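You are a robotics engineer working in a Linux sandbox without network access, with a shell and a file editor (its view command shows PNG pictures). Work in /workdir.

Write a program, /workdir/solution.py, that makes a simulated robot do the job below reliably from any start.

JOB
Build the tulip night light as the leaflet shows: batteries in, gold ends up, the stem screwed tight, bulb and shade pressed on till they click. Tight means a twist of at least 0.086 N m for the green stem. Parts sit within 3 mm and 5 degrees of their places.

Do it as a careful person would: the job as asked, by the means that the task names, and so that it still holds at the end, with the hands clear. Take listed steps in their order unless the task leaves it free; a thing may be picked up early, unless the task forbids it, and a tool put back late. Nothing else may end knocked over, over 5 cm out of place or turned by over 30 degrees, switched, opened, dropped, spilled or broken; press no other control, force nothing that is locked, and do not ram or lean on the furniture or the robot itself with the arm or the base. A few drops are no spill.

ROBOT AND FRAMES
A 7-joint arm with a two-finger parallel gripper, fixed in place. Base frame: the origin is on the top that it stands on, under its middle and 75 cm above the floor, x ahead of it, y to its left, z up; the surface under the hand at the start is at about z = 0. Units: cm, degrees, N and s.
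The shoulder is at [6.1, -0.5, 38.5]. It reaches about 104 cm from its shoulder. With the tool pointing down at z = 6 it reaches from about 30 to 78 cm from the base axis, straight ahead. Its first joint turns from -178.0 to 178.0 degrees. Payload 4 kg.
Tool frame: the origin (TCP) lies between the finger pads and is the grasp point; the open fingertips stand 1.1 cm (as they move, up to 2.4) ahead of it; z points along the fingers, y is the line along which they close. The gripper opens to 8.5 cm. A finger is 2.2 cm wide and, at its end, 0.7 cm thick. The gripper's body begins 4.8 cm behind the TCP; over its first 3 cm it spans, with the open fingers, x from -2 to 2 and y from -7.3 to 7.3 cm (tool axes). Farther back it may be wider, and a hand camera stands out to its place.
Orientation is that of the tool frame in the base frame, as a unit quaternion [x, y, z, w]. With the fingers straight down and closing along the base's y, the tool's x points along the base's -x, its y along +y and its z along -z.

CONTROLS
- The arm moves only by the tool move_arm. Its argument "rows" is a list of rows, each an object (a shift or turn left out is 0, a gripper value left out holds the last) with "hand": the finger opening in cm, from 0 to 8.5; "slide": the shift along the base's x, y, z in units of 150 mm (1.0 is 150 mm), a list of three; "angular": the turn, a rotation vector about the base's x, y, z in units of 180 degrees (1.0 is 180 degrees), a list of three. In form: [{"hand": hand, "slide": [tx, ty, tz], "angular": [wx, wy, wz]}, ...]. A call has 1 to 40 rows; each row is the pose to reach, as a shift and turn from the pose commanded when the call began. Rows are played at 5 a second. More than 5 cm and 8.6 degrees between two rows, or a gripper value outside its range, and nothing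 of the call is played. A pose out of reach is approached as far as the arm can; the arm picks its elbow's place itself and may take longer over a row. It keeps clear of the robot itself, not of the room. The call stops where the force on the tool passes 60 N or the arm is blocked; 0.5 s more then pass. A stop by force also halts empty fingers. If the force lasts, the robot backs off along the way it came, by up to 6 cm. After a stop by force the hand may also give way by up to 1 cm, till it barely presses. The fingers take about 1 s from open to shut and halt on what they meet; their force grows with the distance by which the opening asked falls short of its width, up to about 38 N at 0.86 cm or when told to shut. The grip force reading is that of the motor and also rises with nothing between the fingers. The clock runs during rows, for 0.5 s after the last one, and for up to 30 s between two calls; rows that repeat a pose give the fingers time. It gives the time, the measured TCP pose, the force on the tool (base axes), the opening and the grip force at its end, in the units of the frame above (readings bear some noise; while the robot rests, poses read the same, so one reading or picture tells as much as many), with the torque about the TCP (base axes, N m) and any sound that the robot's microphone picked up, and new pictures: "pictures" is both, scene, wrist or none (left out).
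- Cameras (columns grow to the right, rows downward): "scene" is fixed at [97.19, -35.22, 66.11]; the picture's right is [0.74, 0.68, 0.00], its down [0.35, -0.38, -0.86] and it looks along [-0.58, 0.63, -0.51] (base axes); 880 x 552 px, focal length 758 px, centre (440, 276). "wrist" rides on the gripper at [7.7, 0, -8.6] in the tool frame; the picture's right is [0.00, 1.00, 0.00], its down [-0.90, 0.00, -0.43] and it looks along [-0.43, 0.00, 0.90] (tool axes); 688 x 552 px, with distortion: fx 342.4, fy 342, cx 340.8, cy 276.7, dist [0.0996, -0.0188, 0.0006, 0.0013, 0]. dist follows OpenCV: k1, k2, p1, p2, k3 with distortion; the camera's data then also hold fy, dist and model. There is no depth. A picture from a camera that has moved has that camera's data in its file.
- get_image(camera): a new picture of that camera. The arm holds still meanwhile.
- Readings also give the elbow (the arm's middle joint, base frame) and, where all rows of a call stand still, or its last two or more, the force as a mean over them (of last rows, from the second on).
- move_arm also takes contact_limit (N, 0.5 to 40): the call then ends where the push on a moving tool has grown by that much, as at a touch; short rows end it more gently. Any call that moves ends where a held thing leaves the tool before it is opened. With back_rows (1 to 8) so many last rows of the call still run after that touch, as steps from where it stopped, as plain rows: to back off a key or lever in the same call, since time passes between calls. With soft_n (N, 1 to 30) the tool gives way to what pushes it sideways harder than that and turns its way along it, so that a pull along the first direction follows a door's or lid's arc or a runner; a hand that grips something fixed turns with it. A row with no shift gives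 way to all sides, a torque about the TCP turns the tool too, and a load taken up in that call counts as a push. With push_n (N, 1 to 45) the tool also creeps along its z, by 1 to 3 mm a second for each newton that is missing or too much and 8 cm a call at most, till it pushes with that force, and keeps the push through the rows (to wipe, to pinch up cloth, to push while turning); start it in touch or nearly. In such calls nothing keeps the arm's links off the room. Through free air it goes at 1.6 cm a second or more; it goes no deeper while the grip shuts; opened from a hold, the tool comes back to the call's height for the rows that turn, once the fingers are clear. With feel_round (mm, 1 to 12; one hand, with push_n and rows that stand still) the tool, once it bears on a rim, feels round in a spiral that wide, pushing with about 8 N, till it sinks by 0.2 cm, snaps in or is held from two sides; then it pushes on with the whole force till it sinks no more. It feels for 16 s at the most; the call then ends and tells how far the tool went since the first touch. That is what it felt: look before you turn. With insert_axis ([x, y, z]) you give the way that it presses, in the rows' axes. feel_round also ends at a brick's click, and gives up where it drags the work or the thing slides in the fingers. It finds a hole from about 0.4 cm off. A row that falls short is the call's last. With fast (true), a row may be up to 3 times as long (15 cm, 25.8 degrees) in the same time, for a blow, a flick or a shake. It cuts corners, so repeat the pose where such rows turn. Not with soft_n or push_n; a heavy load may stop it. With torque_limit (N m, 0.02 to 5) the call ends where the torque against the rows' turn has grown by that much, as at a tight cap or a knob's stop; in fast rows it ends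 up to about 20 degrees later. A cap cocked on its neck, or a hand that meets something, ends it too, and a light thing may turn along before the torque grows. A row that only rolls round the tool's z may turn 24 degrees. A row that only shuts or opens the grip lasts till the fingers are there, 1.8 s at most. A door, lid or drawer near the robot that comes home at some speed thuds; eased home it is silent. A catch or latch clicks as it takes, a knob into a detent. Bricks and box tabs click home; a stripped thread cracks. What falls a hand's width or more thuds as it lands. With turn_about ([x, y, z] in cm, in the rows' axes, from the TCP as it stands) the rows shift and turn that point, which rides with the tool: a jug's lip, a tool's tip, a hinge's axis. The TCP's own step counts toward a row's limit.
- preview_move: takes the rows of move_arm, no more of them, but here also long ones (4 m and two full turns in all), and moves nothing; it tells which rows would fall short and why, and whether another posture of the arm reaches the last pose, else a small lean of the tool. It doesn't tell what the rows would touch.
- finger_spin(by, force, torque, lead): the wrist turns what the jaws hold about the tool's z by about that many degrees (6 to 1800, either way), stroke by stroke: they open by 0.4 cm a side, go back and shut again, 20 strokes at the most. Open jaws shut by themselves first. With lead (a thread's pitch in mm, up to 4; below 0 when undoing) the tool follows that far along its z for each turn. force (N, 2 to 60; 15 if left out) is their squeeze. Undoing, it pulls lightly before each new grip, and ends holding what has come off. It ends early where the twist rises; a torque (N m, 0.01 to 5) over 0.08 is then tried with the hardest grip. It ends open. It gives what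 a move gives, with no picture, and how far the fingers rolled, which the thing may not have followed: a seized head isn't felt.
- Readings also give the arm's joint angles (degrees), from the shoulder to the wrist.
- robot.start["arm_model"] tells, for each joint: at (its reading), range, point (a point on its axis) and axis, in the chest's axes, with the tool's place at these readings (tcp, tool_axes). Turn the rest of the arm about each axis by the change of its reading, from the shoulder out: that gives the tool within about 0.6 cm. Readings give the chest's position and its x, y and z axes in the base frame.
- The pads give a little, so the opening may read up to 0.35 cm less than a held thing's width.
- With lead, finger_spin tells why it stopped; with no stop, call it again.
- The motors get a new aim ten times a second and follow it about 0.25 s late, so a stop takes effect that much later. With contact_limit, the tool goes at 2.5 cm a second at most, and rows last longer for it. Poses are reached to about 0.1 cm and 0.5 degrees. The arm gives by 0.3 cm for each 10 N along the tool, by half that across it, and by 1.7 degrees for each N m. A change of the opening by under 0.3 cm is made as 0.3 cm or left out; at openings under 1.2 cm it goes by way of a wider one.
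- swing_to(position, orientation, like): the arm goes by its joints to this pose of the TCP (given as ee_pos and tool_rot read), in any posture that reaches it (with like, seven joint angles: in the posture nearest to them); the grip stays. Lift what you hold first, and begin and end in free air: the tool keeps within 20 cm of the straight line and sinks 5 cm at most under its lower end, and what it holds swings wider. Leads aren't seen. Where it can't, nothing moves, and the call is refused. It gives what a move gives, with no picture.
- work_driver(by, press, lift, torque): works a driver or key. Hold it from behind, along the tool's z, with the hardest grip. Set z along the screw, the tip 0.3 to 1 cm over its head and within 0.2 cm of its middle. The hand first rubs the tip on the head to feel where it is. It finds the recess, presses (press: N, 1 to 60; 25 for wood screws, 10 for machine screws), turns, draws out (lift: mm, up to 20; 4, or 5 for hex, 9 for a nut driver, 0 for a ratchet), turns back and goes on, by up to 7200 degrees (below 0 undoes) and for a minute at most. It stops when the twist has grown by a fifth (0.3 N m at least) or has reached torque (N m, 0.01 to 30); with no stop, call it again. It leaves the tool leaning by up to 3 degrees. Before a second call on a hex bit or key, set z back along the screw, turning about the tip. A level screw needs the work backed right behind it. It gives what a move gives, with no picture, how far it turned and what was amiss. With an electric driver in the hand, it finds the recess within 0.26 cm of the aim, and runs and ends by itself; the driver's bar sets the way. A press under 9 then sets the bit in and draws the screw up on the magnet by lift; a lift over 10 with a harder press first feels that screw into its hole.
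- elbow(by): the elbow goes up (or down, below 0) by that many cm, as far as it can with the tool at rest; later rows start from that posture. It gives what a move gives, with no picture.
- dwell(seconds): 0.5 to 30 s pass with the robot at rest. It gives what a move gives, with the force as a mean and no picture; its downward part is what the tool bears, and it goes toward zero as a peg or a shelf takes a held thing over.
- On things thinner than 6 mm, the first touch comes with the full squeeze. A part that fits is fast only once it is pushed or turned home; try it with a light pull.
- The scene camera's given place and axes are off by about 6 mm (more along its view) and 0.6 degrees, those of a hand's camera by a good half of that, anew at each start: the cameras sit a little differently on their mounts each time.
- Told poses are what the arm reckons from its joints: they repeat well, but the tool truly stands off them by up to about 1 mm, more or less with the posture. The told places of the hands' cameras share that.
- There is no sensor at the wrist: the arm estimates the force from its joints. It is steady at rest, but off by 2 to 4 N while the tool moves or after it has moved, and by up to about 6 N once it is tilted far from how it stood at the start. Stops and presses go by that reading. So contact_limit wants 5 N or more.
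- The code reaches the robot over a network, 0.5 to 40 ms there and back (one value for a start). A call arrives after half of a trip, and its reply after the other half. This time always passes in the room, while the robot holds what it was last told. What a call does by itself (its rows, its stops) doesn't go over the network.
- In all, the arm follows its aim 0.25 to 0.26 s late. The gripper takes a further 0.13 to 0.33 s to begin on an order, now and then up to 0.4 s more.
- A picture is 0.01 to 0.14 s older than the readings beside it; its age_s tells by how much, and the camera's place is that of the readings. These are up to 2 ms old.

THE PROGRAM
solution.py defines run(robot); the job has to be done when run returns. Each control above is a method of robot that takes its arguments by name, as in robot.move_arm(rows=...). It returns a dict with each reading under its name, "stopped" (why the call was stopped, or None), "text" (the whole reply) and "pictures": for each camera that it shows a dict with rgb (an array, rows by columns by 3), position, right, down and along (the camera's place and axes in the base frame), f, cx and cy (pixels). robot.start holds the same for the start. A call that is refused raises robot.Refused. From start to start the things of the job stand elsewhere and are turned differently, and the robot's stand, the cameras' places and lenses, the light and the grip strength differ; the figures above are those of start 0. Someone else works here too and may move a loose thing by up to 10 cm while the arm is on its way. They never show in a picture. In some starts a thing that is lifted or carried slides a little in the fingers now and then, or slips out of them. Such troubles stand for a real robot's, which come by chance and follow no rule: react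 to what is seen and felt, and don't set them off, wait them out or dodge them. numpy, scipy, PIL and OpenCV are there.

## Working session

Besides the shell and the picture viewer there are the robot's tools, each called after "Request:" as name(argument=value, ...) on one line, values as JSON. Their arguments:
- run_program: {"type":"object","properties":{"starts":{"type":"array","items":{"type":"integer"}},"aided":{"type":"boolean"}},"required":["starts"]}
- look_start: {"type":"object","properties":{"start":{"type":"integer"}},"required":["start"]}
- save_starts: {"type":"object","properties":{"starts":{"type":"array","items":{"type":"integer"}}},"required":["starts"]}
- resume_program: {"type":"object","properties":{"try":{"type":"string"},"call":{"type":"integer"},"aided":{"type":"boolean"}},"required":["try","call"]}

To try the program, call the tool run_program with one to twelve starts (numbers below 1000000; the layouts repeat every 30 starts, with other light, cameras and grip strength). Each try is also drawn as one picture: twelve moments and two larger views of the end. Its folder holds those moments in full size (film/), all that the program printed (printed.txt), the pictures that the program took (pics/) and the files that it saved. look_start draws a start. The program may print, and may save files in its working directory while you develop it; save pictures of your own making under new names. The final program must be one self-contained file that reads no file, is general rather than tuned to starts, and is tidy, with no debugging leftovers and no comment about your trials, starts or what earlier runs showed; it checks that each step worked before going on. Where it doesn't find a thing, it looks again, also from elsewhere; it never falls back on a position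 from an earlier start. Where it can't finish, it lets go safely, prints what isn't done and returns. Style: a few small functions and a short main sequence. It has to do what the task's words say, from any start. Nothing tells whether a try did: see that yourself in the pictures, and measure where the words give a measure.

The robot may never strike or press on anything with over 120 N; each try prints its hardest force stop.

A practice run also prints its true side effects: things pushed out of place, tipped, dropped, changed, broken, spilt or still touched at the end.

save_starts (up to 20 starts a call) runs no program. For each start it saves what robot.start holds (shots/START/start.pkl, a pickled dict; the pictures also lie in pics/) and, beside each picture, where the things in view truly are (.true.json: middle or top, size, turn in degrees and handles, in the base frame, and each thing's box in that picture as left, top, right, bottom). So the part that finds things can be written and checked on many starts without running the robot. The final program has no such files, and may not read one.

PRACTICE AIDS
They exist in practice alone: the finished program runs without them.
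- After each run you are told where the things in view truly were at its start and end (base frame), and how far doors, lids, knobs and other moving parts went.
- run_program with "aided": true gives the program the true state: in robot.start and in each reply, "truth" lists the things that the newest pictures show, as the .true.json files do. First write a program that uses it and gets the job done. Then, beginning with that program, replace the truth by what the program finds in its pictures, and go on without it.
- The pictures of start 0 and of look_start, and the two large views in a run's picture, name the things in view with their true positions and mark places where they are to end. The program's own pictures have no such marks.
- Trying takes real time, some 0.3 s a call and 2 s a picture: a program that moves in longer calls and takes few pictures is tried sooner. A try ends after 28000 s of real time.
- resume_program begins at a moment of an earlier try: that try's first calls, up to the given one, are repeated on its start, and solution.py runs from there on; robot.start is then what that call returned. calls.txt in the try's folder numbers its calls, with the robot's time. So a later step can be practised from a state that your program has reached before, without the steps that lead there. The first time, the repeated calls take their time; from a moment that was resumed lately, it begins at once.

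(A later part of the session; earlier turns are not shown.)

Request:
run_program(starts=[8,3,18,104,127,130,131,148,149,142], aided=true)

```text
start 8: the program ran to its end; ended at 234 s after 123 calls; force stops 0; side effects: none; picture: runs/018_start8/film.png
truly, at the start (base frame, cm): cream lamp pot middle [60.3, -21.6, 5.5], turned 160.0 degrees; blue battery middle [49.9, -24.8, 3.1], turned -143.0 degrees; blue battery middle [52.4, -32.4, 3.1], turned -178.0 degrees; brown battery cover middle [53.4, -2.0, 2.3], turned 145.0 degrees; green leaf ring middle [66.3, -11.9, 3.8], turned 129.0 degrees; green stem middle [65.0, -45.9, 5.6], turned 85.0 degrees; white bulb middle [60.3, -35.9, 2.1], turned 127.0 degrees; purple tulip shade middle [86.9, -46.3, 2.3], turned 162.0 degrees; cream trolley middle [32.7, 29.2, 38.2], turned -45.0 degrees; trolley castor middle [26.4, 9.9, 2.8], turned to 0.0 degrees (shut 0.0, open 360.0); trolley wheel middle [26.1, 9.6, 1.5], turned to 0.0 degrees (shut 0.0, open 360.0); battery stand middle [47.0, -10.9, 1.5], turned -45.0 degrees; toy panda middle [64.0, 26.5, 5.0], turned -45.0 degrees; yellow toy chick middle [58.1, 29.9, 2.5], turned -35.0 degrees; trolley castor middle [51.4, 34.9, 2.8], turned to 0.0 degrees (shut 0.0, open 360.0)
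truly, at the end (base frame, cm): cream lamp pot middle [60.3, -21.6, 5.4], turned 160.0 degrees; blue battery middle [49.9, -24.8, 3.1], turned -143.0 degrees; blue battery middle [52.4, -32.4, 3.1], turned -178.0 degrees; brown battery cover middle [53.4, -2.0, 2.3], turned 145.0 degrees; green leaf ring middle [66.3, -11.9, 3.8], turned 129.0 degrees; green stem middle [68.9, -31.7, 5.6], turned 85.0 degrees; white bulb middle [60.3, -35.9, 2.1], turned 127.0 degrees; purple tulip shade middle [63.4, 11.8, 2.2], turned 139.0 degrees; cream trolley middle [32.7, 29.2, 38.2], turned -45.0 degrees
truly, parts that move: trolley castor turns from 0 (shut) to 360 (open) degrees: 0 at the start, 0 to 0 on the way, 0 at the end; trolley wheel turns from 0 (shut) to 360 (open) degrees: 0 at the start, 0 to 0 on the way, 0 at the end; trolley castor turns from 0 (shut) to 360 (open) degrees: 0 at the start, 0 to 0 on the way, 0 at the end; top white drawer unit drawer slides from 0 (shut) to 475 (open) mm: 0 at the start, 0 to 0 on the way, 0 at the end; trolley castor turns from 0 (shut) to 360 (open) degrees: 0 at the start, 0 to 0 on the way, 0 at the end
swing_to was refused: it found no way there; nothing moved
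swing_to was refused: it found no way there; nothing moved
swing_to was refused: it found no way there; nothing moved
swing_to was refused: it found no way there; nothing moved
swing_to was refused: it found no way there; nothing moved
swing_to was refused: it found no way there; nothing moved
swing_to was refused: it found no way there; nothing moved
swing_to was refused: it found no way there; nothing moved
swing_to was refused: it found no way there; nothing moved
swing_to was refused: it found no way there; nothing moved
swing_to was refused: it found no way there; nothing moved
swing_to was refused: it found no way there; nothing moved
the arm stopped on its way: None
swing_to was refused: it found no way there; nothing moved
the arm stopped on its way: None
swing_to was refused: it found no way there; nothing moved
the arm stopped on its way: None
swing_to was refused: it found no way there; nothing moved
the arm stopped on its way: None
swing_to was refused: it found no way there; nothing moved
the arm stopped on its way: None
swing_to was refused: it found no way there; nothing moved
the arm stopped on its way: None
swing_to was refused: it found no way there; nothing moved
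the arm stopped on its way: None
swing_to was refused: it found no way there; nothing moved
the arm stopped on its way: None
swing_to was refused: it found no way there; nothing moved
the arm stopped on its way: None
swing_to was refused: it found no way there; nothing moved
the arm stopped on its way: None
swing_to was refused: it found no way there; nothing moved
swing_to was refused: it found no way there; nothing moved
Stopped because the battery could not be mounted. Not mounted: battery, battery, cover, stem, ring, bulb, shade.
time 233.7 calls 100

start 3: the program ran to its end; ended at 566 s after 235 calls; force stops 0; side effects: none; picture: runs/018_start3/film.png
truly, at the start (base frame, cm): cream lamp pot middle [29.9, 40.6, 5.5], turned 76.0 degrees; blue battery middle [41.4, 32.5, 3.1], turned -55.0 degrees; blue battery middle [41.4, 35.7, 3.1], turned 92.0 degrees; brown battery cover middle [36.6, 16.1, 2.3], turned 138.0 degrees; green leaf ring middle [69.2, 30.2, 3.8], turned -170.0 degrees; green stem middle [51.9, 28.6, 5.6], turned 95.0 degrees; white bulb middle [56.8, 19.4, 2.1], turned -14.0 degrees; purple tulip shade middle [46.9, 0.5, 2.3], turned 114.0 degrees; battery stand middle [31.0, 25.5, 1.5], turned 0.0 degrees; brown work mat middle [48.0, 29.5, 0.3], turned 0.0 degrees
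truly, at the end (base frame, cm): cream lamp pot middle [30.2, 40.5, 5.5], turned 74.0 degrees; brown battery cover middle [30.2, 40.5, 7.5], turned -144.0 degrees; green leaf ring middle [30.2, 40.5, 14.2], turned -106.0 degrees; green stem middle [30.2, 40.5, 14.2], turned 31.0 degrees; white bulb middle [30.2, 40.5, 19.7], turned -11.0 degrees; purple tulip shade middle [30.2, 40.5, 21.4], turned -159.0 degrees; night light leaflet middle [43.7, 58.2, 13.3], turned 0.0 degrees; battery stand middle [31.0, 25.5, 1.5], turned 0.0 degrees; toy panda middle [16.5, 64.0, 5.0], turned 0.0 degrees; cream trolley middle [-9.7, 45.6, 38.2], turned -7.0 degrees; brown work mat middle [48.0, 29.5, 0.3], turned 0.0 degrees; green toy stand middle [16.5, 63.4, 0.9], turned 3.0 degrees
truly, parts that move: trolley castor turns from 0 (shut) to 360 (open) degrees: 0 at the start, 0 to 29.7 on the way, 29.7 at the end; trolley castor turns from 0 (shut) to 360 (open) degrees: 0 at the start, 0 to 0 on the way, 0 at the end; trolley castor turns from 0 (shut) to 360 (open) degrees: 0 at the start, 0 to 0 on the way, 0 at the end; trolley wheel turns from 0 (shut) to 360 (open) degrees: 0 at the start, -21.9 to 0 on the way, -6 at the end; trolley wheel turns from 0 (shut) to 360 (open) degrees: 0 at the start, 0 to 0 on the way, 0 at the end; trolley wheel turns from 0 (shut) to 360 (open) degrees: 0 at the start, 0 to 0 on the way, 0 at the end; trolley castor turns from 0 (shut) to 360 (open) degrees: 25.2 at the start, 25.2 to 25.2 on the way, 25.2 at the end; trolley castor turns from 0 (shut) to 360 (open) degrees: 10.3 at the start, 10.3 to 11 on the way, 11 at the end
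The night light is built.
time 566.3 calls 235

start 18: the program ran to its end; ended at 682 s after 307 calls; force stops 0; side effects: none; picture: runs/018_start18/film.png
truly, at the start (base frame, cm): cream lamp pot middle [62.4, 12.1, 5.5], turned 72.0 degrees; blue battery middle [44.4, 29.6, 3.1], turned -42.0 degrees; blue battery middle [54.7, 27.4, 3.1], turned -161.0 degrees; brown battery cover middle [38.1, 39.1, 2.3], turned 60.0 degrees; green leaf ring middle [77.2, 17.7, 3.8], turned 113.0 degrees; green stem middle [61.9, 24.9, 5.6], turned -175.0 degrees; white bulb middle [83.9, 22.2, 2.1], turned 54.0 degrees; purple tulip shade middle [68.6, 37.3, 3.3], turned 132.0 degrees
truly, at the end (base frame, cm): cream lamp pot middle [67.2, 18.1, 5.4], turned 73.0 degrees; brown battery cover middle [67.2, 18.1, 7.5], turned 43.0 degrees; green leaf ring middle [67.2, 18.2, 14.2], turned -118.0 degrees; green stem middle [67.2, 18.1, 14.2], turned 139.0 degrees; purple tulip shade middle [67.2, 18.1, 21.4], turned 67.0 degrees; brown work mat middle [64.1, 28.9, 0.3], turned 0.0 degrees; battery stand middle [47.1, 24.8, 1.5], turned 0.0 degrees
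truly, parts that move: trolley castor turns from 0 (shut) to 360 (open) degrees: 0 at the start, 0 to 7.8 on the way, 7.8 at the end; trolley wheel turns from 0 (shut) to 360 (open) degrees: 0 at the start, -1.2 to 0 on the way, -1.2 at the end; trolley castor turns from 0 (shut) to 360 (open) degrees: 7.8 at the start, 7.8 to 7.8 on the way, 7.8 at the end; trolley castor turns from 0 (shut) to 360 (open) degrees: 0.4 at the start, 0.4 to 0.4 on the way, 0.4 at the end; trolley wheel turns from 0 (shut) to 360 (open) degrees: -1.2 at the start, -1.2 to -1.2 on the way, -1.2 at the end; trolley wheel turns from 0 (shut) to 360 (open) degrees: -1.8 at the start, -1.8 to -1.8 on the way, -1.8 at the end
the arm stopped on its way: None
The night light is built.
time 681.8 calls 307

start 104: the program ran to its end; ended at 620 s after 285 calls; force stops 0; side effects: none; picture: runs/018_start104/film.png
truly, at the start (base frame, cm): cream lamp pot middle [60.4, -16.5, 5.5], turned 107.0 degrees; blue battery middle [30.3, 3.4, 2.5], turned -23.0 degrees; blue battery middle [36.8, -14.4, 3.1], turned 163.0 degrees; brown battery cover middle [51.4, 5.5, 2.3], turned 134.0 degrees; green leaf ring middle [46.0, -18.8, 3.8], turned 143.0 degrees; green stem middle [38.5, -10.5, 5.6], turned -143.0 degrees; white bulb middle [70.9, -30.4, 2.1], turned 57.0 degrees; purple tulip shade middle [90.8, -28.5, 2.2], turned 108.0 degrees; cream trolley middle [25.7, 36.3, 38.2], turned -45.0 degrees; toy panda middle [56.9, 33.6, 5.0], turned -45.0 degrees; yellow toy chick middle [51.0, 36.9, 2.5], turned -35.0 degrees; green toy stand middle [56.5, 33.2, 0.9], turned -42.0 degrees; battery stand middle [40.0, -3.9, 1.5], turned -45.0 degrees; night light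 leaflet middle [76.1, 6.3, 13.3], turned -45.0 degrees; trolley castor middle [44.4, 42.0, 2.8], turned to 0.0 degrees (shut 0.0, open 360.0); trolley wheel middle [44.0, 41.7, 1.5], turned to 0.0 degrees (shut 0.0, open 360.0)
truly, at the end (base frame, cm): cream lamp pot middle [60.4, -16.5, 5.5], turned 106.0 degrees; brown battery cover middle [60.5, -16.6, 7.5], turned 119.0 degrees; green leaf ring middle [60.5, -16.6, 14.2], turned 108.0 degrees; green stem middle [60.4, -16.5, 14.2], turned 173.0 degrees; white bulb middle [60.4, -16.5, 19.7], turned 118.0 degrees; purple tulip shade middle [60.4, -16.5, 21.4], turned -104.0 degrees; brown work mat middle [54.8, -13.1, 0.3], turned -45.0 degrees; night light leaflet middle [76.1, 6.3, 13.3], turned -45.0 degrees
truly, parts that move: trolley castor turns from 0 (shut) to 360 (open) degrees: 0 at the start, 0 to 0 on the way, 0 at the end; trolley wheel turns from 0 (shut) to 360 (open) degrees: 0 at the start, 0 to 0 on the way, 0 at the end; trolley wheel turns from 0 (shut) to 360 (open) degrees: 0 at the start, 0 to 0 on the way, 0 at the end; trolley wheel turns from 0 (shut) to 360 (open) degrees: 0 at the start, 0 to 0 on the way, 0 at the end; left arm of the silver glasses turns from 0 (shut) to 90 (open) degrees: 0.5 at the start, 0.5 to 0.5 on the way, 0.5 at the end
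swing_to was refused: it found no way there; nothing moved
swing_to was refused: it found no way there; nothing moved
swing_to was refused: it found no way there; nothing moved
swing_to was refused: it found no way there; nothing moved
swing_to was refused: it found no way there; nothing moved
swing_to was refused: it found no way there; nothing moved
swing_to was refused: it found no way there; nothing moved
swing_to was refused: it found no way there; nothing moved
swing_to was refused: it found no way there; nothing moved
The night light is built.
time 619.7 calls 276

start 127: the program ran to its end; ended at 554 s after 237 calls; force stops 0; side effects: none; picture: runs/018_start127/film.png
truly, at the start (base frame, cm): cream lamp pot middle [67.5, -15.1, 5.5], turned 26.0 degrees; blue battery middle [36.4, -10.6, 3.1], turned -25.0 degrees; blue battery middle [39.6, -20.0, 3.1], turned -65.0 degrees; brown battery cover middle [52.7, 0.7, 2.3], turned -106.0 degrees; green leaf ring middle [55.4, -30.8, 3.8], turned -105.0 degrees; green stem middle [63.1, -25.3, 5.6], turned 77.0 degrees; white bulb middle [55.1, -20.9, 2.1], turned 169.0 degrees; purple tulip shade middle [70.7, -34.3, 3.3], turned 62.0 degrees; battery stand middle [45.6, -12.4, 1.5], turned -43.0 degrees
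truly, at the end (base frame, cm): cream lamp pot middle [67.6, -15.1, 5.5], turned 26.0 degrees; brown battery cover middle [67.6, -15.2, 7.5], turned -140.0 degrees; green leaf ring middle [67.6, -15.1, 14.2], turned 13.0 degrees; green stem middle [67.6, -15.1, 14.2], turned -32.0 degrees; purple tulip shade middle [67.6, -15.1, 21.4], turned 79.0 degrees; brown work mat middle [60.7, -21.1, 0.3], turned -43.0 degrees; night light leaflet middle [83.7, -0.7, 13.3], turned -45.0 degrees; battery stand middle [45.6, -12.4, 1.5], turned -43.0 degrees
truly, parts that move: trolley castor turns from 0 (shut) to 360 (open) degrees: 0 at the start, 0 to 0 on the way, 0 at the end; trolley wheel turns from 0 (shut) to 360 (open) degrees: 0 at the start, 0 to 0 on the way, 0 at the end; trolley castor turns from 0 (shut) to 360 (open) degrees: 0 at the start, 0 to 0 on the way, 0 at the end; trolley wheel turns from 0 (shut) to 360 (open) degrees: 0 at the start, 0 to 0 on the way, 0 at the end; trolley castor turns from 0 (shut) to 360 (open) degrees: 0 at the start, 0 to 0 on the way, 0 at the end; trolley wheel turns from 0 (shut) to 360 (open) degrees: 0 at the start, 0 to 0 on the way, 0 at the end
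The night light is built.
time 554.3 calls 237

start 130: the program ran to its end; ended at 664 s after 271 calls; force stops 0; side effects: none; picture: runs/018_start130/film.png
truly, at the start (base frame, cm): cream lamp pot middle [56.2, -34.7, 5.5], turned 54.0 degrees; blue battery middle [46.7, -27.5, 3.1], turned -28.0 degrees; blue battery middle [45.7, -6.0, 3.1], turned 103.0 degrees; brown battery cover middle [50.8, 0.3, 2.3], turned -149.0 degrees; green leaf ring middle [63.2, -13.9, 3.8], turned -173.0 degrees; green stem middle [64.6, -39.5, 5.6], turned -139.0 degrees; white bulb middle [60.1, -25.4, 2.1], turned -112.0 degrees; purple tulip shade middle [78.4, -30.1, 3.3], turned 52.0 degrees; battery stand middle [45.9, -12.5, 1.5], turned -44.0 degrees; night light leaflet middle [81.4, 1.2, 13.3], turned -46.0 degrees; brown work mat middle [60.8, -21.5, 0.3], turned -44.0 degrees; toy panda middle [60.5, 30.1, 5.0], turned -45.0 degrees; cream trolley middle [29.2, 32.7, 38.2], turned -45.0 degrees
truly, at the end (base frame, cm): cream lamp pot middle [54.7, -34.8, 5.5], turned 37.0 degrees; brown battery cover middle [54.8, -34.8, 7.5], turned -168.0 degrees; green leaf ring middle [54.7, -34.9, 14.2], turned -137.0 degrees; green stem middle [54.7, -34.8, 14.2], turned 124.0 degrees; white bulb middle [54.7, -34.8, 19.7], turned -160.0 degrees; purple tulip shade middle [54.7, -34.8, 21.4], turned 63.0 degrees; brown work mat middle [60.8, -21.5, 0.3], turned -44.0 degrees
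truly, parts that move: trolley castor turns from 0 (shut) to 360 (open) degrees: 0 at the start, 0 to 0 on the way, 0 at the end; trolley wheel turns from 0 (shut) to 360 (open) degrees: 0 at the start, 0 to 0 on the way, 0 at the end
the stem doesn't go in
The night light is built.
time 664.2 calls 271

start 131: the program ran to its end; ended at 573 s after 250 calls; force stops 0; side effects: none; picture: runs/018_start131/film.png
truly, at the start (base frame, cm): cream lamp pot middle [48.0, 27.8, 5.5], turned 20.0 degrees; blue battery middle [39.1, 40.2, 3.1], turned 144.0 degrees; blue battery middle [51.7, 14.6, 3.1], turned 41.0 degrees; brown battery cover middle [27.1, 17.2, 2.3], turned 92.0 degrees; green leaf ring middle [67.1, 40.1, 3.8], turned 97.0 degrees; green stem middle [78.5, 39.3, 5.0], turned -105.0 degrees; white bulb middle [61.3, 14.3, 2.1], turned 90.0 degrees; purple tulip shade middle [70.9, 25.2, 3.3], turned -128.0 degrees; battery stand middle [31.0, 25.5, 1.5], turned 0.0 degrees; brown work mat middle [48.0, 29.5, 0.3], turned 0.0 degrees; night light leaflet middle [50.0, 57.5, 13.3], turned 0.0 degrees; trolley castor middle [1.7, 25.7, 2.8], turned to 0.0 degrees (shut 0.0, open 360.0)
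truly, at the end (base frame, cm): cream lamp pot middle [48.0, 27.8, 5.5], turned 20.0 degrees; brown battery cover middle [47.9, 27.8, 7.5], turned 82.0 degrees; green leaf ring middle [48.0, 27.8, 14.2], turned 27.0 degrees; green stem middle [48.0, 27.8, 14.2], turned 121.0 degrees; white bulb middle [48.0, 27.8, 19.7], turned 142.0 degrees; purple tulip shade middle [48.0, 27.8, 21.4], turned -167.0 degrees; brown work mat middle [48.0, 29.5, 0.3], turned 0.0 degrees; night light leaflet middle [50.0, 57.5, 13.3], turned 0.0 degrees; battery stand middle [31.0, 25.5, 1.5], turned 0.0 degrees
truly, parts that move: trolley castor turns from 0 (shut) to 360 (open) degrees: 0 at the start, 0 to 0 on the way, 0 at the end; trolley wheel turns from 0 (shut) to 360 (open) degrees: 0 at the start, 0 to 0 on the way, 0 at the end; trolley castor turns from 0 (shut) to 360 (open) degrees: 0 at the start, 0 to 0 on the way, 0 at the end; trolley wheel turns from 0 (shut) to 360 (open) degrees: 0 at the start, 0 to 0 on the way, 0 at the end; trolley castor turns from 0 (shut) to 360 (open) degrees: 0 at the start, 0 to 0 on the way, 0 at the end; trolley wheel turns from 0 (shut) to 360 (open) degrees: 0 at the start, 0 to 0 on the way, 0 at the end
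The night light is built.
time 573.1 calls 250

start 148: the program ran to its end; ended at 519 s after 228 calls; force stops 0; side effects: none; picture: runs/018_start148/film.png
truly, at the start (base frame, cm): cream lamp pot middle [55.1, 30.9, 5.5], turned -132.0 degrees; blue battery middle [35.5, 39.3, 3.1], turned -160.0 degrees; blue battery middle [45.3, 31.7, 3.1], turned 31.0 degrees; brown battery cover middle [24.0, 39.2, 2.3], turned -16.0 degrees; green leaf ring middle [79.9, 35.0, 3.2], turned -16.0 degrees; green stem middle [60.0, 19.1, 5.6], turned -121.0 degrees; white bulb middle [67.7, 24.6, 2.1], turned -25.0 degrees; purple tulip shade middle [50.5, 11.6, 3.3], turned -4.0 degrees; brown work mat middle [44.5, 28.5, 0.3], turned -1.0 degrees; battery stand middle [27.5, 24.7, 1.5], turned -1.0 degrees; night light leaflet middle [44.2, 57.6, 13.3], turned 2.0 degrees
truly, at the end (base frame, cm): cream lamp pot middle [55.1, 30.9, 5.5], turned -132.0 degrees; brown battery cover middle [55.1, 30.9, 7.5], turned -29.0 degrees; green leaf ring middle [55.1, 30.9, 14.2], turned 53.0 degrees; green stem middle [55.1, 30.9, 14.2], turned 152.0 degrees; white bulb middle [55.1, 30.9, 19.7], turned -5.0 degrees; purple tulip shade middle [55.1, 30.9, 21.4], turned -14.0 degrees; brown work mat middle [44.5, 28.5, 0.3], turned -1.0 degrees; night light leaflet middle [44.2, 57.6, 13.3], turned 2.0 degrees
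truly, parts that move: trolley wheel turns from 0 (shut) to 360 (open) degrees: 0 at the start, 0 to 0 on the way, 0 at the end; trolley castor turns from 0 (shut) to 360 (open) degrees: 0 at the start, 0 to 0 on the way, 0 at the end; trolley wheel turns from 0 (shut) to 360 (open) degrees: 0 at the start, 0 to 0 on the way, 0 at the end; trolley wheel turns from 0 (shut) to 360 (open) degrees: 0 at the start, 0 to 0 on the way, 0 at the end; trolley castor turns from 0 (shut) to 360 (open) degrees: 0 at the start, 0 to 0 on the way, 0 at the end; trolley castor turns from 0 (shut) to 360 (open) degrees: 0 at the start, 0 to 0 on the way, 0 at the end
The night light is built.
time 518.9 calls 228

start 149: the program ran to its end; ended at 640 s after 297 calls; force stops 0; side effects: none; picture: runs/018_start149/film.png
truly, at the start (base frame, cm): cream lamp pot middle [44.6, -22.2, 5.5], turned -174.0 degrees; blue battery middle [29.1, -4.7, 3.1], turned -102.0 degrees; blue battery middle [50.6, -15.8, 3.1], turned 5.0 degrees; brown battery cover middle [32.4, 12.1, 2.1], turned 150.0 degrees; green leaf ring middle [70.6, -13.8, 3.8], turned -173.0 degrees; green stem middle [83.8, -24.1, 1.0], turned -137.0 degrees; white bulb middle [62.9, 0.2, 2.1], turned -82.0 degrees; purple tulip shade middle [33.4, -13.8, 3.3], turned 16.0 degrees
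truly, at the end (base frame, cm): cream lamp pot middle [44.6, -22.1, 5.5], turned -174.0 degrees; brown battery cover middle [44.5, -22.1, 7.5], turned 123.0 degrees; green leaf ring middle [44.6, -22.1, 14.2], turned -159.0 degrees; green stem middle [44.6, -22.1, 14.2], turned -167.0 degrees; purple tulip shade middle [44.6, -22.1, 21.4], turned 0.0 degrees; brown work mat middle [51.3, -9.5, 0.3], turned -45.0 degrees; battery stand middle [36.4, -0.3, 1.5], turned -45.0 degrees
truly, parts that move: top white drawer unit drawer slides from 0 (shut) to 475 (open) mm: 0 at the start, 0 to 0 on the way, 0 at the end; trolley castor turns from 0 (shut) to 360 (open) degrees: 0 at the start, 0 to 0 on the way, 0 at the end; trolley wheel turns from 0 (shut) to 360 (open) degrees: 0 at the start, 0 to 0 on the way, 0 at the end; trolley castor turns from 0 (shut) to 360 (open) degrees: 0 at the start, 0 to 0 on the way, 0 at the end; trolley castor turns from 0 (shut) to 360 (open) degrees: 0 at the start, 0 to 0 on the way, 0 at the end; trolley wheel turns from 0 (shut) to 360 (open) degrees: 0 at the start, 0 to 0 on the way, 0 at the end; trolley wheel turns from 0 (shut) to 360 (open) degrees: 0 at the start, 0 to 0 on the way, 0 at the end
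The night light is built.
time 640.4 calls 297

start 142: the program ran to its end; ended at 500 s after 203 calls; force stops 0; side effects: none; picture: runs/018_start142/film.png
truly, at the start (base frame, cm): cream lamp pot middle [55.9, -15.5, 5.5], turned 134.0 degrees; blue battery middle [62.0, -6.3, 3.1], turned -73.0 degrees; blue battery middle [52.5, -24.4, 3.1], turned -107.0 degrees; brown battery cover middle [51.1, -2.8, 2.3], turned 144.0 degrees; green leaf ring middle [72.2, -21.8, 3.8], turned -25.0 degrees; green stem middle [44.6, -17.6, 5.6], turned 92.0 degrees; white bulb middle [66.5, -26.7, 2.1], turned 169.0 degrees; purple tulip shade middle [46.5, -27.0, 3.3], turned 166.0 degrees; cream trolley middle [22.1, 39.8, 38.2], turned -45.0 degrees; toy panda middle [53.4, 37.1, 5.0], turned -45.0 degrees; green toy stand middle [52.9, 36.7, 0.9], turned -42.0 degrees; yellow toy chick middle [47.5, 40.5, 2.5], turned -35.0 degrees; trolley castor middle [40.8, 45.5, 2.8], turned to 0.0 degrees (shut 0.0, open 360.0); night light leaflet middle [74.3, 8.3, 13.3], turned -45.0 degrees; trolley wheel middle [40.5, 45.2, 1.5], turned to 0.0 degrees (shut 0.0, open 360.0); purple toy tulip middle [47.6, 47.4, 2.0], turned -36.0 degrees
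truly, at the end (base frame, cm): cream lamp pot middle [55.8, -15.5, 5.5], turned 134.0 degrees; brown battery cover middle [55.8, -15.5, 7.5], turned 142.0 degrees; green leaf ring middle [55.8, -15.5, 14.2], turned -32.0 degrees; green stem middle [55.8, -15.5, 14.2], turned 16.0 degrees; purple tulip shade middle [55.8, -15.5, 21.4], turned 147.0 degrees; brown work mat middle [51.3, -9.5, 0.3], turned -45.0 degrees; night light leaflet middle [74.3, 8.3, 13.3], turned -45.0 degrees
truly, parts that move: trolley castor turns from 0 (shut) to 360 (open) degrees: 0 at the start, 0 to 0 on the way, 0 at the end; trolley wheel turns from 0 (shut) to 360 (open) degrees: 0 at the start, 0 to 0 on the way, 0 at the end; top white drawer unit drawer slides from 0 (shut) to 475 (open) mm: 0 at the start, 0 to 0 on the way, 0 at the end; second white drawer unit drawer slides from 0 (shut) to 475 (open) mm: -0 at the start, -0 to -0 on the way, -0 at the end; third white drawer unit drawer slides from 0 (shut) to 475 (open) mm: 0 at the start, 0 to 0 on the way, 0 at the end
The night light is built.
time 499.5 calls 203
```

```bash
cd /workdir; cat src/10* src/20* src/30*
```

```text
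"""Build the tulip night light. Lengths are in cm, angles in degrees, poses are 4 x 4 matrices."""
import itertools
import math
from collections import namedtuple

import cv2
import numpy as np
from scipy.spatial import cKDTree
from scipy.spatial.transform import Rotation

X, Y, Z = np.eye(3)


class Trouble(Exception):
    """A step could not be done."""


# ---------------------------------------------------------------- geometry

def pose(position=(0, 0, 0), rotation=np.eye(3)):
    matrix = np.eye(4)
    matrix[:3, :3], matrix[:3, 3] = rotation, position
    return matrix


def shift(*offset):
    return pose(np.ravel(offset))


def turn(axis, angle=1.0):
    return pose(rotation=Rotation.from_rotvec(np.multiply(axis, angle), degrees=True).as_matrix())


def turn_vector(matrix):
    return Rotation.from_matrix(matrix[:3, :3]).as_rotvec(degrees=True)


def turn_onto(source, target):
    """The shortest turn that takes one unit vector onto another."""
    axis = np.cross(source, target)
    if norm(axis) < 1e-6:
        axis = np.cross(source, X if abs(source[0]) < 0.9 else Y)
    return turn(axis / norm(axis), angle_between(source, target))


def about(point, rotation):
    return shift(point) @ rotation @ shift(-np.asarray(point))


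def inverse(matrix):
    return np.linalg.inv(matrix)


def moved(matrix, points):
    return np.asarray(points) @ matrix[:3, :3].T + matrix[:3, 3]


def norm(vectors):
    return np.linalg.norm(vectors, axis=-1)


def angle_between(a, b):
    return math.degrees(math.acos(np.clip(np.dot(a, b) / norm(a) / norm(b), -1, 1)))


def heading(vector):
    return math.degrees(math.atan2(vector[1], vector[0]))


def tilt(matrix):
    return angle_between(matrix[:3, 2], Z)


def tipping(matrix, angle):
    """The shortest turn that leaves a pose with this tilt."""
    righting = turn_vector(turn_onto(matrix[:3, 2], Z))
    return turn(righting, 1 - angle / max(norm(righting), 1e-6))


def ramp(value, low, high):
    return np.clip((value - low) / (high - low), 0, 1)


def cheapest(options, surcharge):
    """The best of (cost, option) pairs, working out the slow surcharge only where it matters; (inf, None) if none."""
    best = math.inf, None
    for cost, option in sorted(options, key=lambda pair: pair[0]):
        if cost >= best[0]:
            break
        cost += surcharge(option)
        if cost < best[0]:
            best = cost, option
    return best


# ---------------------------------------------------------------- the kit

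def lathe(*profile, x=0.0):
    """Surface points of a convex body of revolution, from (radius, height) pairs."""
    outline = np.array([(0, profile[0][1]), *profile, (0, profile[-1][1])], float)
    points = []
    for a, b in zip(outline, outline[1:]):
        for radius, z in np.linspace(a, b, int(norm(b - a) / 1.2) + 1, endpoint=False):
            angles = np.linspace(0, 2 * np.pi, 8 * math.ceil(2.5 * radius ** 0.5) or 1, endpoint=False)
            points += [(x + radius * math.cos(t), radius * math.sin(t), z) for t in angles]
    return np.array(points)


def leaf(side):
    root, tip, face = np.array([(1.07, 0, 1.7), (4.98, 0, 6.05), (-0.074, 0, 0.067)]) * [side, 1, 1]
    widths = [0.3, 0.77, 1.08, 1.2, 1.28, 1.2, 1.05, 0.8, 0.55, 0.2]
    return np.array([middle + across * width * Y + depth * face
                     for middle, width in zip(np.linspace(root, tip, len(widths)), widths)
                     for across in (-1, 0, 1) for depth in (-1, 1)])


def box(low, high, step=100.0):
    return np.array(list(itertools.product(*[np.linspace(a, b, int((b - a) / step) + 2) for a, b in zip(low, high)])))


HOLE_OFFSET = 2.1
POT_TOP = 5.2

# Each thing as convex pieces of one colour each. Its origin is the middle of its foot, z runs along its axis.
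SHAPES = {
    "pot": [("hole", lathe((0.75, 5.03), x=HOLE_OFFSET)), ("hole", lathe((0.75, 5.03), x=-HOLE_OFFSET)),
            ("cream", lathe((4.17, 0), (4.71, 4.92), (4.62, 5.17))), ("", lathe((0.5, POT_TOP), (0.5, 8.3), (0.25, 9.7)))],
    "battery": [("blue", lathe((0.68, 0), (0.68, 3.55))), ("gold", lathe((0.69, 3.55), (0.7, 4.83))),
                ("", lathe((0.3, 4.83), (0.3, 5)))],
    "cover": [("brown", lathe((4, 0), (4, 1.82), (1.5, 2.2))), ("brown", lathe((1.5, 2.2), (1.5, 3.4))),
              ("dark", lathe((0.53, 3.4)))],
    "stem": [("green", lathe((1.38, 0), (1.41, 1.7), (0.6, 1.83))), ("green", lathe((0.58, 1.8), (0.59, 8.81))),
             ("gold", lathe((0.42, 8.9), (0.42, 9.7), (0.32, 9.94)))],
    "ring": [("green", lathe((1.2, 0), (1.2, 2.2))), ("green", leaf(1)), ("green", leaf(-1)), ("", lathe((0.7, 2.2)))],
    "bulb": [("yellow", lathe((0.9, 1.1), (0.9, 2.23), (0.73, 2.68), (0.42, 2.98))),
             ("white", lathe((0.9, 0.5), (0.9, 1.1))), ("white", lathe((1.35, 0), (1.41, 0.48)))],
    "shade": [("purple", lathe((1.65, 0), (2.23, 0.73), (2.46, 1.85), (2.27, 3.5), (1.85, 4.48), (1.18, 5.33))),
              ("dark", lathe((0.86, 5.17))), ("dark", lathe((0.92, 0.05)))],
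    "stand": [("wood", box((-5, -2.2, 0), (5, 2.2, 1.8), 1.2))],
}
MAT = np.array([26, 17, 0.6])  # half length, half width, thickness

# The ways in which a part can lie when it doesn't stand, as turn vectors.
RESTS = {"battery": [90 * Y, 180 * Y], "stem": [96 * Y], "ring": [91 * X, 58 * Y], "bulb": [104 * Y],
         "shade": [60 * Y, 90 * Y, 109 * Y, 180 * Y]}
RIGHTING = {"ring": 10, "bulb": 25, "shade": 12}  # let go with this tilt, a part still comes to stand

# Where the pads take a thing (z: the way they come, y: the way they close), its width there, how far the
# fingertips reach past that place, and the step by which the hand may be turned about z. The first is for mounting.
Hold = namedtuple("Hold", "site width depth step")


def round_hold(height, width, depth):
    return Hold(shift(0, 0, height) @ turn(X, 180), width, depth, 15)


def leaf_hold(side):
    return Hold(turn(Z, side) @ shift(3.1, 0, 3.95) @ turn(Y, -138) @ turn(Z, 90), 0.25, 1.1, 180)


HOLDS = {
    "pot": [round_hold(7.0, 1.0, 1.1)],
    "battery": [round_hold(3.9, 1.4, 1.1), round_hold(2.7, 1.4, 1.1)],
    "cover": [round_hold(3.05, 3.05, 0.5)],
    "stem": [round_hold(6.2, 1.2, 1.1), round_hold(3.8, 1.2, 1.1), round_hold(0.9, 2.8, 1.1)],
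    "ring": [round_hold(1.6, 2.4, 0.7), leaf_hold(0), leaf_hold(180)],
    "bulb": [round_hold(1.75, 1.8, 1.0), round_hold(2.1, 1.8, 0.8)],
    "shade": [round_hold(1.9, 4.9, 0.9)],
}


def finger_tip(opening):
    """How far ahead of the TCP the fingertips are: the linkage swings them on an arc."""
    return math.sqrt(5.715 ** 2 - (opening / 2 - 0.55) ** 2) - 3.28


def hand_boxes(opening):
    """The hand's half with y > 0 as (low, high) boxes: pad, finger, links, palm, then the parts behind the camera."""
    half, tip = opening / 2, finger_tip(opening)
    return np.array([[(-1.1, half, tip - 3.75), (1.1, half + 0.7, tip)],
                     [(-1.0, half + 0.5, tip - 3.75), (1.0, half + 1.35, tip - 0.6)],
                     [(-2, half + 0.05, -4.8), (2, 5 + 0.55 * half, tip - 3.75)],
                     [(-2.1, 0, -9.3), (2.1, 7.3, -4.8)],
                     [(-3.8, 0, -26), (3.8, 3.8, -9.3)], [(-4.8, 0, -36), (4.8, 4.8, -26)],
                     [(-5.8, 0, -12), (9.7, 2.1, -8.2)], [(3.5, 0, -16.6), (7.8, 4.6, -14)]])


def box_corners(boxes):
    """The corners of such boxes and of their mirror images."""
    corners = np.where(box((0, 0, 0), (1, 1, 1))[None] > 0, boxes[:, 1:], boxes[:, :1])
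    return np.concatenate([corners, corners * [1, -1, 1]])


class Thing:
    """A part of the kit, with the latest sights of it. While its pose is None, lost is where it was last."""

    def __init__(self, kind):
        self.kind, self.pieces = kind, list(SHAPES[kind])
        self.pose, self.yaw, self.lost, self.sights = None, 0, None, []

    def at(self, pose):
        self.pose = pose
        return self

    def points(self):
        return np.vstack([points for _, points in self.pieces])

    def colours(self):
        """Those of its colours by which it can be told from its surroundings."""
        return list(dict.fromkeys(colour for colour, _ in self.pieces if colour and colour not in COMMON))

    def body(self):
        return moved(self.pose, self.points())

    def middle(self):
        return self.body().mean(0)

    def is_round(self):
        return self.kind != "stand" and all(norm(points.mean(0)[:2]) < 0.5 for _, points in self.pieces)

    def attitudes(self):
        """The turns in which it may stand, then those for each way of lying."""
        upright = [self.yaw] if self.is_round() else range(0, 180, 15)
        return [[turn(Z, yaw) for yaw in upright]] + [
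            [turn(Z, yaw) @ turn(rest) for yaw in (range(0, 360, 15) if norm(rest) < 180 else [0])]
            for rest in RESTS.get(self.kind, [])]


# ---------------------------------------------------------------- the arm

DOWN = turn(X, 180)  # fingers down, camera on the side away from the robot
LINK_RADIUS, BERTH = 6.5, 10


def rows_between(a, b, step):
    return max(norm(b[:3, 3] - a[:3, 3]) / step, norm(turn_vector(b @ inverse(a))) / 7.5)


def straight(start, goal, step):
    offset, rotation = goal[:3, 3] - start[:3, 3], turn_vector(goal @ inverse(start))
    return [pose(start[:3, 3] + offset * share, (turn(rotation, share) @ start)[:3, :3])
            for share in np.linspace(0, 1, math.ceil(rows_between(start, goal, step) + 1e-6) + 1)[1:]]


def twist_bend_twist(matrix):
    """A turn as turns about z, y and z again, the first of them within a quarter turn."""
    first = (heading(matrix[:2, 2]) + 90) % 180 - 90
    rest = turn(Z, -first) @ matrix
    return np.array([first, heading(rest[[2, 0], 2]), heading(rest[1, [1, 0]])])


class Arm:
    """The robot's controls in terms of absolute tool poses, and its kinematics."""

    def __init__(self, robot):
        self.robot, self.state, self.heard = robot, robot.start, ""
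        self.shunned, self.berth = 1000 * Y, BERTH  # the elbow passes right of this point, by that much
        self.aim = self.home = self.tool
        model = robot.start["arm_model"]
        self.zero, self.axes = np.array(model["at"]), np.array(model["axis"], float)
        self.pivots = np.add(model["point"], robot.start["chest position"])
        self.shoulder = np.array([*self.pivots[0, :2], self.pivots[1, 2]])
        self.upper, self.lower = norm(self.pivots[3] - self.pivots[1]), norm(self.pivots[5] - self.pivots[3])
        self.hand = norm(self.home[:3, 3] - self.pivots[5])
        self.span = (26.0, self.upper + self.lower - 0.8)

    @property
    def tool(self):
        return pose(self.state["ee_pos"], Rotation.from_quat(self.state["tool_rot"]).as_matrix())

    @property
    def width(self):
        return self.state["gripper_width"]

    def call(self, control, **arguments):
        """Use a control; False if it was stopped."""
        try:
            self.state = getattr(self.robot, control)(**arguments)
        except self.robot.Refused as refusal:
            self.aim = self.tool
            raise Trouble(f"{control} was refused: {refusal}") from None
        self.heard += " ".join(line for line in self.state["text"].splitlines() if line.startswith("heard"))
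        off = inverse(self.aim) @ self.tool
        if self.state["stopped"] or norm(off[:3, 3]) > 0.25 or norm(turn_vector(off)) > 1.5:
            self.aim = self.tool
        return not self.state["stopped"]

    def line(self, goal, step=3.0, **options):
        """Go straight to a pose; False if the arm stopped on the way."""
        path = straight(self.aim, goal, max(step, norm(goal[:3, 3] - self.aim[:3, 3]) / 36)) + [goal]
        rows = [{"slide": list((tool[:3, 3] - self.aim[:3, 3]) / 15),
                 "angular": list(turn_vector(tool @ inverse(self.aim)) / 180)} for tool in path]
        self.aim = goal
        return self.call("move_arm", rows=rows, **options) and norm(self.tool[:3, 3] - goal[:3, 3]) < 0.6

    def swing(self, goal):
        """Go to a pose by the joints, in stages that keep to the sweep, ending with the elbow up."""
        for joints in self.stages(self.aim, goal, 45)[1:]:
            self.aim = self.chain(joints)[-1] @ self.home
            if not self.call("swing_to", position=list(self.aim[:3, 3]), like=list(joints),
                             orientation=list(Rotation.from_matrix(self.aim[:3, :3]).as_quat())):
                return False
        return True

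    def grip(self, opening):
        self.call("move_arm", rows=[{"hand": opening}, {}])

    def chain(self, joints):
        """How each link is displaced from the start at these joint angles."""
        turns = [about(*joint) for joint in zip(self.pivots, map(turn, self.axes, joints - self.zero))]
        return list(itertools.accumulate(turns, np.matmul))

    def solve(self, tool, joints):
        """The joint angles near these that reach a pose, with the elbow's swivel kept."""
        joints = np.array(joints, float)
        for _ in range(8):
            links = self.chain(joints)
            now = links[-1] @ self.home
            axes = np.radians([link[:3, :3] @ axis for link, axis in zip(links, self.axes)])
            levers = now[:3, 3] - [moved(link, pivot) for link, pivot in zip(links, self.pivots)]
            slopes = np.c_[np.cross(axes, levers), 30 * axes].T * [1, 1, 0, 1, 1, 1, 1]
            error = np.r_[tool[:3, 3] - now[:3, 3], 30 * np.radians(turn_vector(tool @ inverse(now)))]
            joints += slopes.T @ np.linalg.solve(slopes @ slopes.T + 1e-3 * np.eye(6), error)
        return joints

    def stages(self, start, goal, step):
        """Joint angles along a swing, at most a step apart but for the hand's roll."""
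        ends = self.solve(start, self.state["joint angles"]), self.solve(goal, self.posture(goal))
        return np.linspace(*ends, int(np.abs((ends[1] - ends[0]) * [1, 1, 1, 1, 1, 1, 0.2]).max() / step) + 2)

    def sweep(self, start, goal):
        """The tool's poses during a swing."""
        return [self.chain(joints)[-1] @ self.home for joints in self.stages(start, goal, 1.5)]

    def wrist(self, tool):
        return tool[:3, 3] - self.hand * tool[:3, 2] - self.shoulder

    def posture(self, tool):
        """Roughly the joint angles that reach a pose with the elbow up."""
        wrist = self.wrist(tool)
        span = np.clip(norm(wrist), *self.span)
        inner = [math.degrees(math.acos((a * a + span * span - b * b) / (2 * a * span)))
                 for a, b in ((self.upper, self.lower), (self.lower, self.upper))]
        facing, lean = turn(Z, -heading(wrist)), angle_between(wrist, Z)
        side = moved(facing, self.shunned - self.shoulder)[1]
        swivel = 2 * np.clip(self.berth - side, 0, 14) * ramp(lean - inner[0], 0, 15)
        upper = turn(Y, lean) @ turn(Z, swivel) @ turn(Y, -inner[0])
        hand = turn(Y, -sum(inner)) @ upper.T @ facing @ tool @ turn(Z, 180)
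        return np.r_[twist_bend_twist(upper) * [1, 1, -1] + heading(wrist) * X, sum(inner),
                     twist_bend_twist(hand) * [-1, 1, -1]]

    def links(self, tool):
        """Points along the middle of the upper arm and the forearm."""
        bearing, lean = self.posture(tool)[:2]
        elbow = self.upper * (turn(Z, bearing) @ turn(Y, lean))[:3, 2]
        return self.shoulder + np.r_[np.linspace(elbow / 3, elbow, 6), np.linspace(elbow, self.wrist(tool), 8)]

    def strain(self, tool):
        """How awkward a pose is for the arm: 0 is easy, infinite is out of reach."""
        span = norm(self.wrist(tool))
        if not self.span[0] <= span <= self.span[1]:
            return math.inf
        twist, bend, roll = self.posture(tool)[4:]
        aside = abs(math.sin(math.radians(twist)) * bend)  # near a straight wrist, this makes the elbow swing out
        if abs(roll) > 150 or abs(bend) > 108 or bend < 15 and aside > 6:
            return math.inf
        return ((roll / 115) ** 4 + (bend / 100) ** 6 + (twist / 70) ** 4 + 2 * ramp(bend, 25, 0)
                + 2 * ramp(span, self.span[1] - 2, self.span[1]))

    def raised(self, tool, height):
        """The pose lifted to at least this height, and drawn in or out level as far as the arm's reach needs."""
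        tool = shift(0, 0, max(0, height - tool[2, 3])) @ tool
        wrist = self.wrist(tool)
        low, high = (math.sqrt(max(span ** 2 - wrist[2] ** 2, 1)) for span in self.span)
        radius = norm(wrist[:2])
        return shift(*wrist[:2] * (np.clip(radius, low, high) / radius - 1), 0) @ tool

# ---------------------------------------------------------------- pictures

# Hue and half its range, then the ranges of saturation and brightness, in white-balanced log colour ratios.
COLOURS = {
    "blue": (-106, 28, (0.25, 9), (0.03, 9)), "gold": (70, 26, (0.42, 9), (0.05, 9)),
    "green": (124, 24, (0.35, 9), (0.03, 9)), "purple": (-55, 20, (0.25, 9), (0.05, 9)),
    "brown": (35, 15, (0.3, 0.9), (0.04, 0.7)), "yellow": (83, 20, (0.14, 0.55), (0.25, 9)),
    "wood": (57, 11, (0.32, 0.8), (0.2, 9)), "mat": (48, 28, (0.1, 0.32), (0.15, 0.8)),
    "cream": (0, 999, (-9, 0.16), (0.5, 9)), "white": (0, 999, (-9, 0.16), (0.4, 9)),
    "black": (0, 999, (-9, 9), (-9, 0.35)), "dark": (0, 999, (-9, 9), (-9, 0.17)),
}
COMMON = ("cream", "white", "dark")  # colours that the table and the shadows have too


class Camera:
    """What is learnt about a camera in the run: what white looks like and how it sits off its told place."""

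    def __init__(self):
        self.white, self.mount = None, np.eye(4)


def told_pose(picture):
    return pose(picture["position"], Rotation.from_matrix(
        np.column_stack([picture[axis] for axis in ("right", "down", "along")])).as_matrix())


class View:
    """A picture with its camera, and the corners of the boxes that the hand filled when it was taken."""

    def __init__(self, picture, camera, hand=()):
        self.camera, self.told, self.hand, self.matches = camera, told_pose(picture), hand, {}
        self.focal = np.array([picture["f"], picture.get("fy", picture["f"])])
        self.centre = np.array([picture["cx"], picture["cy"]])
        self.distortion = np.array(picture.get("dist", np.zeros(5)), float)
        raw = picture["rgb"].astype(np.float32) + 2
        if camera.white is None:
            some = raw[::4, ::4].reshape(-1, 3)
            camera.white = np.median(some[some.sum(1) >= np.percentile(some.sum(1), 70)], axis=0)
        self.rgb = raw / camera.white
        self.size = np.array(raw.shape[1::-1])

    @property
    def pose(self):
        return self.told @ self.camera.mount

    def depth(self, points):
        return (points - self.pose[:3, 3]) @ self.pose[:3, 2]

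    def project(self, points):
        camera = self.pose
        local = (points - camera[:3, 3]) @ camera[:3, :3]
        depth = np.maximum(local[..., 2], 0.5)
        x, y = local[..., 0] / depth, local[..., 1] / depth
        k1, k2, p1, p2, _ = self.distortion
        r2 = np.minimum(x * x + y * y, 4)
        gain = 1 + k1 * r2 + k2 * r2 * r2 + 2 * np.clip(p1 * y + p2 * x, -0.01, 0.01)
        return np.stack([x * gain + p2 * r2, y * gain + p1 * r2], -1) * self.focal + self.centre

    def on_level(self, pixels, height):
        """Where the rays of these pixels meet a level plane."""
        flat = cv2.undistortPoints(((pixels - self.centre) / self.focal)[:, None], np.eye(3), self.distortion)[:, 0]
        rays = np.c_[flat, np.ones(len(flat))] @ self.pose[:3, :3].T
        return self.pose[:3, 3] + rays * (height - self.pose[2, 3]) / np.minimum(rays[:, 2:], -1e-3)

    def match(self, colour):
        """How well each pixel has a colour, from 0 to 1."""
        if colour not in self.matches:
            self.matches[colour] = self.holes() if colour == "hole" else self.coloured(*COLOURS[colour])
        return self.matches[colour]

    def coloured(self, hue, spread, saturation, brightness):
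        smooth = cv2.GaussianBlur(self.rgb, (0, 0), 0.7)
        red, green, blue = cv2.split(np.log(smooth))
        strength, shade = cv2.cartToPolar(red - green, green - blue, angleInDegrees=True)
        light = (smooth[..., 0] + smooth[..., 1] + smooth[..., 2]) / 3
        match = ramp(np.abs((shade - hue + 180) % 360 - 180), 1.25 * spread, 0.75 * spread)
        for value, (low, high) in ((strength, saturation), (light, brightness)):
            match *= ramp(value, low - 0.15 * abs(low), low + 0.15 * abs(low)) * ramp(value, 1.15 * high, 0.85 * high)
        return match

    def holes(self):
        """Dark spots within bright surroundings."""
        light = cv2.GaussianBlur(self.rgb[..., 1], (0, 0), 0.7)
        size = 2 * int(1.4 * self.focal[0] / max(self.pose[2, 3] - POT_TOP, 10)) + 1
        around = cv2.morphologyEx(light, cv2.MORPH_CLOSE, np.ones((size, size), np.uint8))
        return ramp(light / around, 0.85, 0.6) * ramp(around, 0.5, 0.7)


def sample(image, pixels, blend=cv2.INTER_LINEAR):
    """The image's values at an array of sub-pixel places."""
    flat = pixels.reshape(-1, 2).astype(np.float32)
    grid = np.resize(flat, (len(flat) // 1024 + 1, min(1024, len(flat) + 1), 2))
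    values = cv2.remap(image, grid, None, blend)
    return values.reshape(-1, *image.shape[2:])[:len(flat)].reshape(*pixels.shape[:-1], *image.shape[2:])


def paint(image, pixels, value):
    hull = cv2.convexHull(np.clip(pixels, -4000, 4000).astype(np.float32))
    cv2.fillConvexPoly(image, np.round(hull * 16).astype(np.int32), value, shift=4)


def find_mat(views, shoulder):
    """The mat's pose: y points from the robot's side to the wall, x along the mat."""
    cell = 0.5
    xs, ys = np.arange(-30, 130, cell), np.arange(-80, 80, cell)
    ground = np.stack([*np.meshgrid(xs, ys), np.full((len(ys), len(xs)), MAT[2])], -1)
    votes = []
    for view in views:
        free = 1 - view.match("black") * (1 - view.match("mat"))
        votes.append(sample(view.match("mat") - 0.5 * free, view.project(ground)))
    evidence = np.mean(votes, axis=0).astype(np.float32)
    offsets = np.stack([*np.meshgrid(*[np.arange(-40, 40.1, cell)] * 2)], -1)

    def best_at(angle):
        outside = (np.abs(offsets @ turn(Z, angle)[:2, :2]) - MAT[:2]).max(-1)
        kernel = np.where(outside < -4, 0.2, np.clip(-outside / cell * 2, -1, 1)) * (outside < 4)
        scores = cv2.filter2D(evidence, -1, (2 * kernel / np.abs(kernel).sum()).astype(np.float32),
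                              borderType=cv2.BORDER_CONSTANT)
        _, score, _, (column, row) = cv2.minMaxLoc(scores)
        return score, angle, xs[column], ys[row]

    coarse = max(best_at(angle) for angle in range(0, 180, 4))[1]
    _, angle, x, y = max(best_at(coarse + step) for step in np.arange(-3, 3.1, 0.5))
    mat = shift(x, y, 0) @ turn(Z, angle)
    return mat @ turn(Z, 180) if moved(inverse(mat), shoulder)[1] > 0 else mat
```

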